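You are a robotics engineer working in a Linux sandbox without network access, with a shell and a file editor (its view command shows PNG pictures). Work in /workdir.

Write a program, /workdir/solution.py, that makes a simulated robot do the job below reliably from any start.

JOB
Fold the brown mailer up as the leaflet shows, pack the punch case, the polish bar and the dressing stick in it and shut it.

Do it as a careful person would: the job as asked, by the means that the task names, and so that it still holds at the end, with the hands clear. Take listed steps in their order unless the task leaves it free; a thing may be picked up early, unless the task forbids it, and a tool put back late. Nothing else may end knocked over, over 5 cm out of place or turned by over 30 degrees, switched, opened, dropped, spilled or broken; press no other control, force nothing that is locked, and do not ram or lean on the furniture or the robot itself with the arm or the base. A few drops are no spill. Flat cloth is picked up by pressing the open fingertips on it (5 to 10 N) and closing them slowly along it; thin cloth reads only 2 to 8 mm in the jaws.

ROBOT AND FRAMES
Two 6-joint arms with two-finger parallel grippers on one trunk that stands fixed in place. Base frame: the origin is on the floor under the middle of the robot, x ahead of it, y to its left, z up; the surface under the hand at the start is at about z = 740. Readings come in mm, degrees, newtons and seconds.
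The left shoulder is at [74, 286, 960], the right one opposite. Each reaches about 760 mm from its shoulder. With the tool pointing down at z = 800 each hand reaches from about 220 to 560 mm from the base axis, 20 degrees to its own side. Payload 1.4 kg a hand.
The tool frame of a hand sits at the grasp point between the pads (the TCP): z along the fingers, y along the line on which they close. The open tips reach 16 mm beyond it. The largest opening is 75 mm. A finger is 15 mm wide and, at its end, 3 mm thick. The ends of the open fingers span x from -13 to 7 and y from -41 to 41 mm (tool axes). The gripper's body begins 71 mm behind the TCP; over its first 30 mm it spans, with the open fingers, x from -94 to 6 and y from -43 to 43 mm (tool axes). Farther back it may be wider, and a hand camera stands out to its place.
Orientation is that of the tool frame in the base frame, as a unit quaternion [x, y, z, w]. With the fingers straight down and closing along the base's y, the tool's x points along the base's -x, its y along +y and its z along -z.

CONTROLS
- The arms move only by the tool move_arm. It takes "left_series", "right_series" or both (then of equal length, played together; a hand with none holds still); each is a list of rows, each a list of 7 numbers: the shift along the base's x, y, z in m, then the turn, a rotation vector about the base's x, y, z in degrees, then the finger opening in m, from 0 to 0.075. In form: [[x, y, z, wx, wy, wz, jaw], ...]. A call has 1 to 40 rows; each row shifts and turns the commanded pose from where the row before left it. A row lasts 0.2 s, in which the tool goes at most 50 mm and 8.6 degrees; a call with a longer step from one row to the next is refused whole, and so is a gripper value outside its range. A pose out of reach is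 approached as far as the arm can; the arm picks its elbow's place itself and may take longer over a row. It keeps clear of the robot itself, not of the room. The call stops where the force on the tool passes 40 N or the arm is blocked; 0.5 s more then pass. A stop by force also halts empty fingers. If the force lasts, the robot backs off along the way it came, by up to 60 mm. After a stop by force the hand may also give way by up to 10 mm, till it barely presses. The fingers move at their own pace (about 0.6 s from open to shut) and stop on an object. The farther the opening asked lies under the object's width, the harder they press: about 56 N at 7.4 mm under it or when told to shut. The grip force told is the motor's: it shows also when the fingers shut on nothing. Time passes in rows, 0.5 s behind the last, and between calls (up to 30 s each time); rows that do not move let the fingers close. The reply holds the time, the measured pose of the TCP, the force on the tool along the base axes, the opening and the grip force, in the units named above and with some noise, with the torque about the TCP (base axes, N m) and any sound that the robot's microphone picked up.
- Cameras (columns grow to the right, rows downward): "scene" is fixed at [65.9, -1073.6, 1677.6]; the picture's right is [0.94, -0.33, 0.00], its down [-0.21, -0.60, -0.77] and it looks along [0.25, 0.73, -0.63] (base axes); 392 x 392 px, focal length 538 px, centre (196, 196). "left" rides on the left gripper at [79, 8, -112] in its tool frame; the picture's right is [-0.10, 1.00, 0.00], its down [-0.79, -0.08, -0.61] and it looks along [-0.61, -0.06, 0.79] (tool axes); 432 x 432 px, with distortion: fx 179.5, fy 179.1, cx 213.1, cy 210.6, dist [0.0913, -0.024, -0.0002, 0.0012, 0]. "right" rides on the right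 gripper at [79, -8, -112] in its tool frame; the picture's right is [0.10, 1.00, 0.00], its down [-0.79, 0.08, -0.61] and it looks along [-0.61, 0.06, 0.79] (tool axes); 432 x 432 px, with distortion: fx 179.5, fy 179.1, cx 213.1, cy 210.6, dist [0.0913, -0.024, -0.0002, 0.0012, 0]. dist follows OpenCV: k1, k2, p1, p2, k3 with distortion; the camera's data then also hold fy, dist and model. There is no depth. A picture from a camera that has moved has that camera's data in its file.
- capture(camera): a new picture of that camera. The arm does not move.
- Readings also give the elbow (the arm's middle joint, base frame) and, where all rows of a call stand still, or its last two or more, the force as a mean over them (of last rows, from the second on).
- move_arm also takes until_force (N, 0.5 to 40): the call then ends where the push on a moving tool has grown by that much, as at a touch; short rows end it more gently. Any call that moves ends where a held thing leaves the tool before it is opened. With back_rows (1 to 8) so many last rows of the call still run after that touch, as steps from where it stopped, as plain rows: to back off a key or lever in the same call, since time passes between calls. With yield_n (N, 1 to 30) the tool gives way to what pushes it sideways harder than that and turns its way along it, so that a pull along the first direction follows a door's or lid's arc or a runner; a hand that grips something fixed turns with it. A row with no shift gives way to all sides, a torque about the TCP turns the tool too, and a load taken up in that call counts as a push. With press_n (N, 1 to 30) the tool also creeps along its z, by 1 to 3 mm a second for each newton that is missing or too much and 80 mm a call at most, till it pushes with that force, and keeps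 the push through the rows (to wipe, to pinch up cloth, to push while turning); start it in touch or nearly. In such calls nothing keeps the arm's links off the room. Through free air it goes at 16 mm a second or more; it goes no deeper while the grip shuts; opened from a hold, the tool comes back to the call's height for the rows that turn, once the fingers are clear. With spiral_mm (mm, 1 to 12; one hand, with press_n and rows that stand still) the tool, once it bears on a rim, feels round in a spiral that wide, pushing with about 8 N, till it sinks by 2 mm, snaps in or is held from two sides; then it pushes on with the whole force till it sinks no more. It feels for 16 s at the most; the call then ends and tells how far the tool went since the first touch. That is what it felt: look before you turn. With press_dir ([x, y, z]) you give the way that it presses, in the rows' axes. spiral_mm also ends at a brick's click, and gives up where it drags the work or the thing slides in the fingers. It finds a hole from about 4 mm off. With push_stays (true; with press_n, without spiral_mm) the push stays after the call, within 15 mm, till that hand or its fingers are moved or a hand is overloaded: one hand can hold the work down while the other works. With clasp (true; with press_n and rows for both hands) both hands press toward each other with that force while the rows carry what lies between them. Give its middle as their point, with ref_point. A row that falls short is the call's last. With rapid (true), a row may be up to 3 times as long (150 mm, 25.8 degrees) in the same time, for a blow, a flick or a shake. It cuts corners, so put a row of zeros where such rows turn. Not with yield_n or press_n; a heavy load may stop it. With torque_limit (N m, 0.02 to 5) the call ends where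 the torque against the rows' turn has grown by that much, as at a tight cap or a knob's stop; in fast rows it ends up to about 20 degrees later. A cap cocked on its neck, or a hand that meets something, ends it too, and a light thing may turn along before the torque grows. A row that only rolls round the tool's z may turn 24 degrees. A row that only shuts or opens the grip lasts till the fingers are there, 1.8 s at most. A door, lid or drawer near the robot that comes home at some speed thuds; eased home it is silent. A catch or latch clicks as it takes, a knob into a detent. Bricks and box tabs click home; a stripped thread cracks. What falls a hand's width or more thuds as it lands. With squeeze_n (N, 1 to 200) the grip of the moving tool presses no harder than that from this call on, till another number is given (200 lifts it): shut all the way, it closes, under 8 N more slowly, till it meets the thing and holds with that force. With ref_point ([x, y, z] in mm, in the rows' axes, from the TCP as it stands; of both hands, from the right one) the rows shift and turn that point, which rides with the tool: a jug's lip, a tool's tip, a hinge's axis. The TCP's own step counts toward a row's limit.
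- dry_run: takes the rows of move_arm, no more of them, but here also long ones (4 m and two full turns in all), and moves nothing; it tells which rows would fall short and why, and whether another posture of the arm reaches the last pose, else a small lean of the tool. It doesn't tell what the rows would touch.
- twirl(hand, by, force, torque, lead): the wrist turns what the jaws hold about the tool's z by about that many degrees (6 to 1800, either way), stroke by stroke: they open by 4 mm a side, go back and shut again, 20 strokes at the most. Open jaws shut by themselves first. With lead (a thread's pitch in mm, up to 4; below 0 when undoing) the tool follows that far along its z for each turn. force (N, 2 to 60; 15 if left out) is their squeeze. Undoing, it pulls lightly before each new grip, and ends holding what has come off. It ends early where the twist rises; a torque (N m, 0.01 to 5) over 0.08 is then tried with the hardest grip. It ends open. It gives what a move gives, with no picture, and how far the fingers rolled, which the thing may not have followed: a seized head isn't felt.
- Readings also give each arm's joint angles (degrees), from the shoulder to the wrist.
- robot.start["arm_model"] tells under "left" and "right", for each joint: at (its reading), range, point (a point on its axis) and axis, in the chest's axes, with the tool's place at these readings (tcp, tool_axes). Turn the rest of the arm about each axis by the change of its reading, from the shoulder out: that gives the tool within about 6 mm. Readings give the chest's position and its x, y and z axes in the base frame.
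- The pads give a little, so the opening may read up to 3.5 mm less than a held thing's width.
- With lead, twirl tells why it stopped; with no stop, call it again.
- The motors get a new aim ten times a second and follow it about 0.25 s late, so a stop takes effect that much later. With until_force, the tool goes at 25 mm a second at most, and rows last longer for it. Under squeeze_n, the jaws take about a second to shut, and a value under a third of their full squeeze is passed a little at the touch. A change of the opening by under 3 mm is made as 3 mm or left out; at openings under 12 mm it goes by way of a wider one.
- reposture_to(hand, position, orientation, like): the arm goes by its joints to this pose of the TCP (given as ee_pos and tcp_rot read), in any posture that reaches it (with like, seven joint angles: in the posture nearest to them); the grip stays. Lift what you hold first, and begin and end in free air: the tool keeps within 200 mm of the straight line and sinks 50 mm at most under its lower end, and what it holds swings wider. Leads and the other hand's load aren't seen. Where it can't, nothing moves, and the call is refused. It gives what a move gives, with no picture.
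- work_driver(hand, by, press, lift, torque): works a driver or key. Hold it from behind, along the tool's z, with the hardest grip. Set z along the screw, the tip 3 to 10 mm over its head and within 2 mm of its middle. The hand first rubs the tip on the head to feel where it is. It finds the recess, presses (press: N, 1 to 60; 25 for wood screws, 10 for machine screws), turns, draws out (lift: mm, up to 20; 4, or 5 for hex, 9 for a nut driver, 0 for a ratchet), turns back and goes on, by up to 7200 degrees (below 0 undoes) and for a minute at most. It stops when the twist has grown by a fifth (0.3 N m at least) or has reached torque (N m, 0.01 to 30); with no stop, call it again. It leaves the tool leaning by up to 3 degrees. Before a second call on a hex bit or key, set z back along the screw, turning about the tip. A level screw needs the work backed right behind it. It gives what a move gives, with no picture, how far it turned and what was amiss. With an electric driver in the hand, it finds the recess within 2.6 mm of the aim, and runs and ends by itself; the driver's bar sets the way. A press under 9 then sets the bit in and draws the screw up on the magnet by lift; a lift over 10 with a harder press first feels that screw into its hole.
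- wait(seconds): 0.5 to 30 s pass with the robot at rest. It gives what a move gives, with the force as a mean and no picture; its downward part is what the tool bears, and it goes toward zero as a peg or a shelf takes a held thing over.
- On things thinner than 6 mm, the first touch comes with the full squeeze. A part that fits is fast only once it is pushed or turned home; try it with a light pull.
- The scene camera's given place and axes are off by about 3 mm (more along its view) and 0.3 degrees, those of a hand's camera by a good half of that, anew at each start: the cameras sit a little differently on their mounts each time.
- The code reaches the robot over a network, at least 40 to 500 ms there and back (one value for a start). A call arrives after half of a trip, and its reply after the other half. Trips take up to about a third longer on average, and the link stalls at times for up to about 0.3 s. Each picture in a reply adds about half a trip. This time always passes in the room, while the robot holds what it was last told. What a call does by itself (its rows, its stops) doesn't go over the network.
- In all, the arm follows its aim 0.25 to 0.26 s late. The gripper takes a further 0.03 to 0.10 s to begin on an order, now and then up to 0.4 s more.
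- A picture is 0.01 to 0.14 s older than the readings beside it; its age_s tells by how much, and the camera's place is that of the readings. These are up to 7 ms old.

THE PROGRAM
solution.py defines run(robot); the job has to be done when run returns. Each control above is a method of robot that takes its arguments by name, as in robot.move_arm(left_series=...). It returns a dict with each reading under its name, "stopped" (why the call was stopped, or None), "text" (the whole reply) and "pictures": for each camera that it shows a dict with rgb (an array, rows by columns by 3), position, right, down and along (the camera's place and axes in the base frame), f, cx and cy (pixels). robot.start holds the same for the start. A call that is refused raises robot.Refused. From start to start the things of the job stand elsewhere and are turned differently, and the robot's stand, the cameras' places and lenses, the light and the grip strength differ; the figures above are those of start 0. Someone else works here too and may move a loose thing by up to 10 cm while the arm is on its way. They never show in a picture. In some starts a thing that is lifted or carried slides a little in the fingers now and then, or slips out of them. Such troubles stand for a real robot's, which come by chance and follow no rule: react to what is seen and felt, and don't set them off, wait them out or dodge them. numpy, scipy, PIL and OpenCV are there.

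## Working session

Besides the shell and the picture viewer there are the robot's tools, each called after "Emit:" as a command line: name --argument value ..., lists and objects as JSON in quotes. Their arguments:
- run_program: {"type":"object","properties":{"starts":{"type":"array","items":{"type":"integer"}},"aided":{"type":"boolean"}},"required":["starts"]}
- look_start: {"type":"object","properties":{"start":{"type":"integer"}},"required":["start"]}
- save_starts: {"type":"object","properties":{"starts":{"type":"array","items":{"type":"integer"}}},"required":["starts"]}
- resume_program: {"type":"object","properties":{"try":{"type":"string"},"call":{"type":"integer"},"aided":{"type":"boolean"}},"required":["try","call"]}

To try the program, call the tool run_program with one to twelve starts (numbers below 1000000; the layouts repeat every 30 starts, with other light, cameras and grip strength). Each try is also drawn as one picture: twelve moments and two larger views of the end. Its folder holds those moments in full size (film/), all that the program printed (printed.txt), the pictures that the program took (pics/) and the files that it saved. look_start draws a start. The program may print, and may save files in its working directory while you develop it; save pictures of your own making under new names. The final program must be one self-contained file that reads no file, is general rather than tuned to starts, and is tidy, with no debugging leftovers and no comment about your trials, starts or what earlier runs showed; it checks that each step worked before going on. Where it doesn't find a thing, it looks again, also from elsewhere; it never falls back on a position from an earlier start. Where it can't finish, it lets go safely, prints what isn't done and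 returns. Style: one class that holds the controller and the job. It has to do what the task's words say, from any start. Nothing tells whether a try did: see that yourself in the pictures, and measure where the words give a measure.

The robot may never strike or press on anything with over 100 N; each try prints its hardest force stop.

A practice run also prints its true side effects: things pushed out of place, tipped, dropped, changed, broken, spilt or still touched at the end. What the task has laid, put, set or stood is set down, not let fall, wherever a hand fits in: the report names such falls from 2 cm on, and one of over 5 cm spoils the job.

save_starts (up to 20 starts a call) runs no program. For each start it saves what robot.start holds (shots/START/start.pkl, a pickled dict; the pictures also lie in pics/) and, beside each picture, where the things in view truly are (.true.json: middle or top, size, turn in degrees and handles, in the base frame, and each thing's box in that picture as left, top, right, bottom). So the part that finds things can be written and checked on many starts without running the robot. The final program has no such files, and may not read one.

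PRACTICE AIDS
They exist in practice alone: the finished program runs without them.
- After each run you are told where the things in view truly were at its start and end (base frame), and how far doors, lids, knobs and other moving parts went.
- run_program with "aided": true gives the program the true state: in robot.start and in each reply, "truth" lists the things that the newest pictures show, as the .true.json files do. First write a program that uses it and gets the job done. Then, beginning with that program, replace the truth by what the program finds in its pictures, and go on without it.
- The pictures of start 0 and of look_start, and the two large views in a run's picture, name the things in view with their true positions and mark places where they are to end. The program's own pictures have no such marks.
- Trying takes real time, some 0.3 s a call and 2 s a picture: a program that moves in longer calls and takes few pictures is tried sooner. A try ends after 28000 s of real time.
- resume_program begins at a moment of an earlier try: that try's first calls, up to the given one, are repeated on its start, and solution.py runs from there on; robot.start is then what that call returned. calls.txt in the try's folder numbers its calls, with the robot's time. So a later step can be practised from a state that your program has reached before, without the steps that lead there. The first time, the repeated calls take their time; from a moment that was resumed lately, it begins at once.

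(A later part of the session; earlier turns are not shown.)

Emit:
resume_program --try "078_start7" --call 336 --aided true

```text
start 7: the program ran to its end; ended at 649 s after 21 calls; force stops 0; side effects: none; picture: runs/080_start7/film.png
truly, at the start (base frame, mm): brown mailer middle [411.0, -13.0, 741.0], turned -62.0 degrees; punch case middle [592.0, 372.0, 748.0], turned -73.0 degrees; brown mailer inside top [414.0, -12.0, 743.0], turned -62.0 degrees; polish bar middle [364.0, -326.0, 748.0], turned 78.0 degrees; dressing stick middle [617.0, -187.0, 748.0], turned -50.0 degrees; brown mailer left outer wall middle [348.0, 106.0, 741.0], turned to -0.0 degrees (shut 90.0, open 0.0); brown mailer left wall top middle [329.0, 141.0, 741.0], turned to 0.0 degrees (shut 90.0, open 0.0); brown mailer left inner wall middle [311.0, 176.0, 741.0], turned to 0.0 degrees (shut 90.0, open 0.0); brown mailer left front ear middle [271.0, 50.0, 741.0], turned to -0.0 degrees (shut 90.0, open 0.0); brown mailer left back ear middle [437.0, 138.0, 741.0], turned to 0.0 degrees (shut 90.0, open 0.0); brown mailer right front ear middle [384.0, -165.0, 741.0], turned to -0.0 degrees (shut 90.0, open 0.0); brown mailer front wall middle [327.0, -58.0, 741.0], turned to -0.0 degrees (shut 90.0, open 0.0); brown mailer back wall middle [495.0, 31.0, 741.0], turned to -0.0 degrees (shut 90.0, open 0.0); brown mailer left lid wing middle [525.0, 176.0, 741.0], turned to 0.0 degrees (shut 90.0, open 0.0); brown mailer right wall top middle [493.0, -168.0, 741.0], turned to 0.0 degrees (shut 90.0, open 0.0); brown mailer right outer wall middle [474.0, -133.0, 741.0], turned to -0.0 degrees (shut 90.0, open 0.0)
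truly, at the end (base frame, mm): brown mailer middle [391.0, -14.0, 741.0], turned -89.0 degrees; punch case middle [540.0, 350.0, 748.0], turned -75.0 degrees; brown mailer inside top [395.0, -14.0, 743.0], turned -89.0 degrees; polish bar middle [368.0, -389.0, 748.0], turned 78.0 degrees; dressing stick middle [537.0, -344.0, 748.0], turned -66.0 degrees; brown mailer front wall middle [326.0, -15.0, 777.0], turned to 81.1 degrees (shut 90.0, open 0.0); brown mailer right front ear middle [327.0, -137.0, 776.0], turned to -4.3 degrees (shut 90.0, open 0.0); brown mailer back wall middle [460.0, -13.0, 777.0], turned to 74.2 degrees (shut 90.0, open 0.0); brown mailer lid middle [485.0, -12.0, 867.0], turned to 0.4 degrees (shut 90.0, open 0.0); brown mailer right outer wall middle [394.0, -149.0, 742.0], turned to 0.0 degrees (shut 90.0, open 0.0); brown mailer left lid wing middle [486.0, 102.0, 866.0], turned to -6.4 degrees (shut 90.0, open 0.0); brown mailer right lid wing middle [487.0, -127.0, 867.0], turned to 1.0 degrees (shut 90.0, open 0.0); brown mailer right back ear middle [467.0, -134.0, 774.0], turned to -11.0 degrees (shut 90.0, open 0.0); brown mailer right wall top middle [394.0, -189.0, 742.0], turned to -0.1 degrees (shut 90.0, open 0.0); brown mailer left front ear middle [323.0, 106.0, 776.0], turned to -4.3 degrees (shut 90.0, open 0.0); brown mailer left inner wall middle [387.0, 200.0, 742.0], turned to 0.1 degrees (shut 90.0, open 0.0)
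truly, parts that move: brown mailer left outer wall turns from 90 (shut) to 0 (open) degrees: -0 at the start, -0 to 0.5 on the way, 0 at the end; brown mailer left wall top turns from 90 (shut) to 0 (open) degrees: 0 at the start, -0.1 to 0 on the way, -0.1 at the end; brown mailer left inner wall turns from 90 (shut) to 0 (open) degrees: 0 at the start, 0 to 0.1 on the way, 0.1 at the end; brown mailer left front ear turns from 90 (shut) to 0 (open) degrees: -0 at the start, -4.3 to -0 on the way, -4.3 at the end; brown mailer left back ear turns from 90 (shut) to 0 (open) degrees: 0 at the start, -36.3 to 5.1 on the way, -9 at the end; brown mailer right front ear turns from 90 (shut) to 0 (open) degrees: -0 at the start, -4.3 to -0 on the way, -4.3 at the end; brown mailer front wall turns from 90 (shut) to 0 (open) degrees: -0 at the start, -0 to 82.3 on the way, 81.1 at the end; brown mailer back wall turns from 90 (shut) to 0 (open) degrees: -0 at the start, -0 to 148.4 on the way, 74.2 at the end
```

```bash
cd /workdir && cat runs/080*/log.txt | cut -c1-150 | tr '\n' '|'; python3 mont.py 080 left last=7 k=4 s=0.8 
```

```text
   > 0 lfrea=-4 lbaea=-9 lwi=-6 rfrea=-4 rbaea=-11 m=[391 -14   1]|[  0.9  12.2 105.5  53.6  55.1   1.1] [ 43.3  15.5 114.1  30.1 101.8  38.3]|   > 337 front=82 back=80|79.5 0.9 1.0|79.5 0.9 1.0|79.5 0.4 1.0|   > 346 back=74|74.2 0.4 1.0|74.2 0.4 1.0|74.2 0.4 1.0|74.2 0.4 1.0|DONE {'slide the punch case': 1, 'slide the polish bar': 1, 'slide the dressing stick': 2, 'slide the blank to where I crease the front wall': 2, 'cre|runs/080_start7 (692, 1384, 3)
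```

View /workdir/v/a.png

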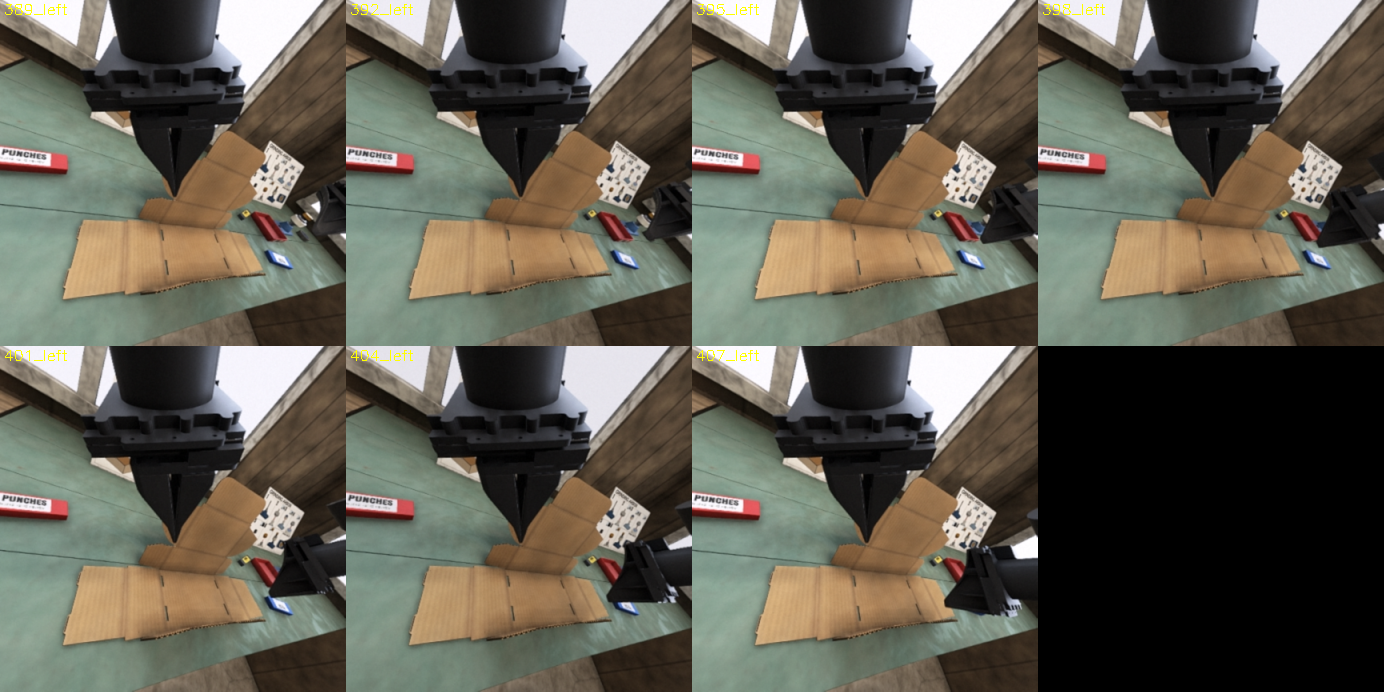

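```bash
cd /workdir && python3 mont.py 080 scene last=6 k=3 c=110,60,330,280 s=2
```

```text
runs/080_start7 (880, 1320, 3)
```

View /workdir/v/a.png

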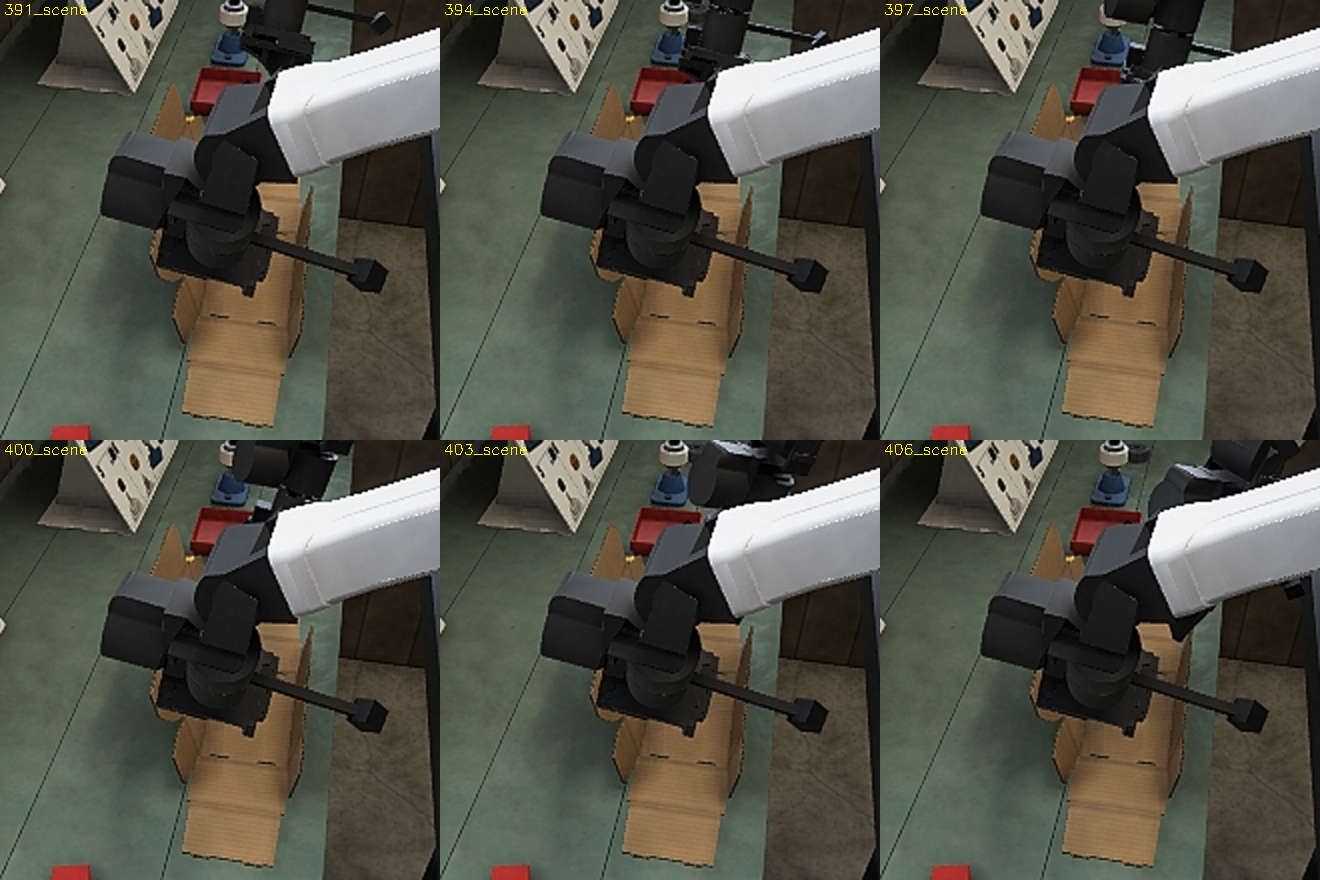

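```bash
cd /workdir && ls && wc -l src/*.py dv/*.py
```

```text
dev
dv
kin0.py
lc.sh
lg.sh
mk.sh
mont.py
mv.sh
pics
res.sh
runs
shots
solution.py
src
start0
v
  308 src/a_head.py
  290 src/b_pics.py
  128 src/c_arm.py
   82 src/d_eye.py
  405 src/e_fold.py
  118 src/f_pack.py
   90 src/g_job.py
   88 dv/dev.py
   68 dv/lib.py
   59 dv/mock.py
    6 dv/r1.py
    9 dv/r2.py
 1651 total
```

```bash
cd /workdir && cat src/a_head.py
```

```text
"""Folds the brown mailer as its leaflet shows, packs three things in it and shuts it.

Lengths are in mm, angles in degrees, forces in N and moments in N m.  A side is +1 (left) or -1
(right) and names a hand as well as a half of the mailer.  The mailer frame lies on the table under
the middle of the mailer's bottom, with x toward the lid and y to the left.
"""
import re
from collections import Counter, namedtuple
from itertools import permutations

import cv2
import numpy as np
from scipy.linalg import block_diag
from scipy.optimize import least_squares
from scipy.spatial.transform import Rotation

SIDES = (1, -1)
HAND = {1: "left", -1: "right"}
TABLE = 740.0
UP = np.array([0.0, 0.0, 1.0])
ZERO = np.zeros(3)
EYE = np.eye(3)
CELL = 5.0                       # the floor map, of where the table is free, has cells of this size
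CELLS = np.stack(np.meshgrid(np.arange(80, 900, CELL), np.arange(-600, 601, CELL), [TABLE], indexing="ij"), -1)[:, :, 0]


def rot(vector):
    return cv2.Rodrigues(np.radians(np.asarray(vector, float)))[0]


def rot_vector(matrix):
    return Rotation.from_matrix(matrix).as_rotvec(degrees=True)


def rx(angle):
    return rot((angle, 0, 0))


def ry(angle):
    return rot((0, angle, 0))


def rz(angle):
    return rot((0, 0, angle))


def sin(angle):
    return np.sin(np.radians(angle))


def cos(angle):
    return np.cos(np.radians(angle))


def bearing(x, y):
    return np.degrees(np.arctan2(y, x))


def norm(vectors):
    return np.linalg.norm(vectors, axis=-1)


def unit(vectors):
    return vectors / (norm(vectors)[..., None] + 1e-9)


def sweep(start, end, step):
    """Evenly spaced values after start, up to and including end."""
    return np.linspace(start, end, int(np.ceil(abs(end - start) / step + 1e-6)) + 1)[1:]


# ---------------------------------------------------------------------------------------- the arms

DOWN = np.diag([-1.0, 1.0, -1.0])
TIP = (-1, 0, 16)                # middle of the shut fingertips, in tool axes
CORNER = (7, 0, 16)              # their corner on the camera's side
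ON_PACK = (-15, 0, 16)           # where the middle of a held pack is
UPPER_ARM, FOREARM, ELBOW_KINK, WRIST = 264.0, 252.24, 13.76, 74.0
JOINT_LOW = np.array([-148, -88, 20, -88, 2, -118])
JOINT_HIGH = np.array([173, 118, 175, 88, 178, 118])
STIFFNESS = np.radians([80, 80, 80, 10, 10, 10])             # N m for each degree
STICTION = np.array([0.26, 0.40, 0.42, 0.30, 0.32, 0.32])    # what a joint trails by
FLEX = np.array([0, 0.04, 0.04, 0.28, 0.6, 0.1])             # degrees for each N m, beyond what the motor reads
HANG = np.array([0, 0.08, 0.03, 0.14, 0.06, 0.25])           # the play that weight takes up
BACKLASH = np.array([0.11, 0.04, 0.05, 0.05, 0.01, 0.04])    # the play that motion takes up
WEIGHTS = np.array([11.3, 6.2, 7.0, 6.9])                    # at the elbow, the wrist's two joints and the hand
# Likely size of an arm's errors: joint zeros, shift and turn of its foot, shift and turn of its camera.
ARM_ERROR = np.array([0.5, 1, 1, 2, 2, 2] + [6] * 3 + [0.5] * 3 + [2] * 3 + [0.2] * 3)

# Poses from which the hands picture the flat blank: fingertip x, y, z, lean back, lean out, turn.
SURVEY = [(370, 190, 930, 8, 35, 0), (300, 80, 900, -10, 70, 30), (340, 240, 810, -10, 40, 70),
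          (400, 200, 820, -10, -10, 30), (300, 160, 940, 10, -10, 10), (400, 100, 820, 40, 10, 30),
          (380, 100, 820, 40, 40, -90), (340, 160, 900, 20, 0, -120), (400, 390, 950, 0, 0, -90),
          (380, 120, 820, 10, 60, -110), (320, 160, 860, 30, 70, -30), (400, 280, 860, 40, 70, 30),
          (420, 160, 820, -10, 10, -50)]
SEARCH = [(400, 390, 950, 0, 0, -90), (370, 260, 950, 15, 10, -90), (370, 300, 930, 30, 0, 0), (300, 300, 930, -10, 0, 0)]

# Where a hand is to be.  jaw None keeps the opening; load is the force and moment it is to exert.
Pose = namedtuple("Pose", "tcp axes jaw load", defaults=(None, np.zeros(6)))
# A hand's picture, with the links' angles and the camera's given place and axes in the tool frame.
Shot = namedtuple("Shot", "side q picture mount mount_axes")


def arm_foot(side):
    return np.array([60.0, 300.0 * side, 960.0])


def arm_chain(side, q):
    """A point on each joint's axis, the axes, and the tool's place and axes at these joint angles."""
    swing = rz(-side * q[0])
    shoulder = arm_foot(side) + swing @ (20, 0, 0)
    elbow = shoulder + swing @ ry(q[1]) @ UP * UPPER_ARM
    pitch = elbow + swing @ ry(q[1] + q[2] - ELBOW_KINK) @ UP * FOREARM
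    pitched = swing @ ry(q[1] + q[2] + q[3] - 180)
    wrist = pitch - pitched[:, 2] * WRIST
    tilted = pitched @ rx(side * (q[4] - 90))
    tool = tilted @ rz(side * q[5]) @ DOWN
    points = np.array([arm_foot(side), shoulder, elbow, pitch, wrist, wrist])
    axes = np.array([-side * UP, *[swing[:, 1]] * 3, side * pitched[:, 0], side * tilted[:, 2]])
    return points, axes, wrist + tool @ (44, 0, 166.3), tool


def tool_at(side, q):
    return arm_chain(side, q)[2:]


def joints_for(side, tcp, axes):
    """Joint angles for a tool pose; beyond the arm's reach, those of the stretched arm."""
    wrist = tcp - axes @ (44, 0, 166.3) - arm_foot(side)
    swing = bearing(*wrist[:2])
    pitch, tilt, roll = Rotation.from_matrix(rz(-swing) @ axes @ DOWN).as_euler("YXZ", degrees=True)
    out, high = norm(wrist[:2]) - 20 + WRIST * sin(pitch), wrist[2] + WRIST * cos(pitch)
    bend = (out ** 2 + high ** 2 - UPPER_ARM ** 2 - FOREARM ** 2) / (2 * UPPER_ARM * FOREARM)
    bend = np.degrees(np.arccos(np.clip(bend, -1, 1)))
    shoulder = bearing(high, out) - bearing(UPPER_ARM + FOREARM * cos(bend), FOREARM * sin(bend))
    elbow = bend + ELBOW_KINK
    return np.array([-side * swing, shoulder, elbow, pitch + 180 - shoulder - elbow,
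                     90 + side * tilt, side * roll])


def joint_room(side, pose):
    """How far the nearest joint is from its end at this pose."""
    q = joints_for(side, pose.tcp, pose.axes)
    return min((q - JOINT_LOW).min(), (JOINT_HIGH - q).min())


def sag(side, q):
    """How far the links hang beyond what the motors read."""
    points, axes, tcp, tool = arm_chain(side, q)
    loads = np.vstack([points[2:5], tcp + tool @ (-40, 0, -90)])
    levers = np.array([WEIGHTS[first:] @ (loads[first:] - point) for first, point in zip((0, 0, 1, 2, 3, 3), points)])
    torque = (levers[:, 0] * axes[:, 1] - levers[:, 1] * axes[:, 0]) / 1000
    return FLEX * torque + HANG * np.tanh(torque / 0.1)


def true_tool(side, q, error):
    """Where the tool really is when the links stand at q."""
    tcp, axes = tool_at(side, q + error[:6])
    turn = rot(error[9:12])
    return arm_foot(side) + turn @ (tcp - arm_foot(side)) + error[6:9], turn @ axes


def true_camera(shot, error):
    """Where a hand's camera really was for a shot, and its axes."""
    tcp, axes = true_tool(shot.side, shot.q, error)
    return tcp + axes @ (shot.mount + error[12:15]), axes @ rot(error[15:]) @ shot.mount_axes


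def hand_pose(point, turn=EYE, jaw=None, spot=TIP, force=ZERO, moment=ZERO):
    """The hand, turned from straight down, with its spot (tool axes) at point and exerting force there."""
    axes = turn @ DOWN
    lever = axes @ spot
    return Pose(np.asarray(point) - lever, axes, jaw, np.r_[force, moment + np.cross(lever, force) / 1000])


def posture(side, x, y, z, back, out, yaw, jaw=0):
    """A pose told for the left hand and mirrored for the right."""
    return hand_pose((x, y * side, z), ry(-back) @ rx(-side * out) @ rz(side * yaw), jaw)


def drawn_back(pose, distance):
    return Pose(pose.tcp - distance * pose.axes[:, 2], pose.axes, pose.jaw)


def lifted(pose, height):
    return Pose(pose.tcp + height * UP, pose.axes, pose.jaw)


# -------------------------------------------------------------------------------------- the mailer

HALF = 1.5                       # half the card's thickness
Panel = namedtuple("Panel", "parent hinge axis outline")


def draw_blank():
    """The panels of the flat blank, parents first.  A positive angle folds a panel up."""
    def whole(left):
        return left + [(x, -y) for x, y in left[::-1]]

    panels = {
        "base": (None, (0, 0), (0, 0), whole([(-59, 98), (59, 98)])),
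        "front": ("base", (-59, 0), (0, 1),
                  whole([(-121.5, 0.5), (-124.4, 7.1), (-131.5, 10), (-131.5, 95), (-59, 95)])),
        "back": ("base", (59, 0), (0, -1), whole([(59, 95), (131.7, 95)])),
        "lid": ("back", (131.7, 0), (0, -1), whole([(131.7, 87.3), (246.7, 87.3)])),
        "tuck": ("lid", (246.7, 0), (0, -1), whole([(246.7, 85), (290, 83), (305, 78), (311, 70), (313, 60)])),
    }
    ear = [(130, 95), (127.5, 125), (113.5, 150.3), (65, 150.3), (61.5, 146.5), (61.5, 95)]
    wing = [(133.5, 87.3), (135.5, 100), (140, 110), (147, 120), (157, 131), (170, 143), (181, 152),
            (216, 152), (238, 87.3)]
    inner = [(56, 178.2), (54.3, 249.3), (41, 249.3), (41, 253), (21, 253), (21, 249.3)]
    halves = {
        "front ear": ("front", 95, [(-x, y) for x, y in ear]),
        "back ear": ("back", 95, ear),
        "wing": ("lid", 87.3, wing),
        "outer": ("base", 98, [(-59.7, 98), (-59.7, 171.3), (59.7, 171.3), (59.7, 98)]),
        "top": ("outer", 171.3, [(-57, 171.3), (-57, 178.2), (57, 178.2), (57, 171.3)]),
        "inner": ("top", 178.2, inner + [(-x, y) for x, y in inner[::-1]]),
    }
    for side in SIDES:
        for name, (parent, hinge, outline) in halves.items():
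            panels[name, side] = ((parent, side) if parent in halves else parent, (0, side * hinge), (side, 0),
                                  [(x, side * y) for x, y in outline])
    return {name: Panel(parent, np.array([*hinge, HALF]), np.array([*axis, 0.0]), np.array(outline, float))
            for name, (parent, hinge, axis, outline) in panels.items()}


PANELS = draw_blank()
CREASES = list(PANELS)[1:]
FLAT = dict.fromkeys(CREASES, 0.0)
# The packs in the order of the task, with their length, width and height.
PACKS = {"punch case": (125, 42, 17), "polish bar": (110, 36, 17), "dressing stick": (100, 25, 17)}
# How the hand leans back, leans out and turns while it pushes an ear in, by the ear's angle.
EAR_LEANS = {"back": [(-20, 0, 35, 30), (45, 5, 35, 35), (90, 22, 32, 52), (130, 30, 30, 65), (155, 32, 30, 70)],
             "front": [(-20, 10, 25, 55), (45, 10, 22, 58), (90, 8, 20, 65), (155, 2, 22, 70)]}
WALL_UP, EAR_IN, WING_IN, LID_SHUT = 62, 68, 78, 80          # angles from which a fold counts as made


def wall_moment(angle):
    return 0.0052 * (0.4 * angle + 8)


def lid_moment(angle):
    return np.interp(angle, (0, 13, 60, 90), (0, 0.16, 0.19, 0.25))


def tuck_moment(angle):
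    """What it takes to bend the tuck flap on from where its first bend left it."""
    return np.interp(angle, (40, 79, 114), (0, 0.22, 0.26))


def mailer_frame(place):
    return rz(place[2]), np.array([place[0], place[1], TABLE])


def panel_frames(place, angles):
    """For each panel the turn and shift that take its points of the flat blank to the base frame."""
    frames = {"base": mailer_frame(place)}
    for name in CREASES:
        panel = PANELS[name]
        turn, shift = frames[panel.parent]
        fold = rot(panel.axis * angles[name])
        frames[name] = turn @ fold, turn @ (panel.hinge - fold @ panel.hinge) + shift
    return frames


def lineage(name):
    """The creases that move a panel."""
    return [] if name == "base" else [name] + lineage(PANELS[name].parent)


def rim_samples(outline, step):
    """Points along a polygon and the outward normals there."""
    winding = np.sign(cv2.contourArea(outline.astype(np.float32), True))
    points, normals = [], []
    for a, b in zip(outline, np.roll(outline, -1, 0)):
        count = round(norm(b - a) / step)
        points += [[*(a + (b - a) * (i + 0.5) / count), HALF] for i in range(count)]
        normals += [winding * unit(np.array([b[1] - a[1], a[0] - b[0], 0]))] * count
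    return np.array(points), np.array(normals)


def stencil(outline):
    """The polygon as a mask with cells of 1 mm, and the place of the first cell."""
    corner = np.floor(outline.min(0)) - 2
    mask = np.zeros(np.ceil(outline.max(0) - corner + 3).astype(int)[::-1], np.uint8)
    return cv2.fillPoly(mask, [np.round(16 * (outline - corner)).astype(np.int32)], 1, shift=4), corner


RIMS = {name: rim_samples(panel.outline, 6) for name, panel in PANELS.items()}
STENCILS = {name: stencil(panel.outline) for name, panel in PANELS.items()}
RIM_PANEL = np.concatenate([[i] * len(RIMS[name][0]) for i, name in enumerate(PANELS)])
MOVED_BY = np.array([[crease in lineage(name) for crease in CREASES] for name in PANELS])


def first_hit(eye, points, frames):
    """The panel (-1: none) that the ray from eye through each point meets first, and how far along."""
    hit, reach = np.full(len(points), -1), np.full(len(points), np.inf)
    for i, (name, (turn, shift)) in enumerate(frames.items()):
        start, ray = (eye - shift) @ turn, (points - eye) @ turn
        along = (HALF - start[2]) / (ray[:, 2] + 1e-9)
        mask, corner = STENCILS[name]
        cell = np.clip(start[:2] + along[:, None] * ray[:, :2] - corner + 0.5, 0, np.array(mask.shape[::-1]) - 1)
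        nearer = (mask[cell[:, 1].astype(int), cell[:, 0].astype(int)] > 0) & (along > 0) & (along < reach)
        hit[nearer], reach[nearer] = i, along[nearer]
    return hit, reach
```

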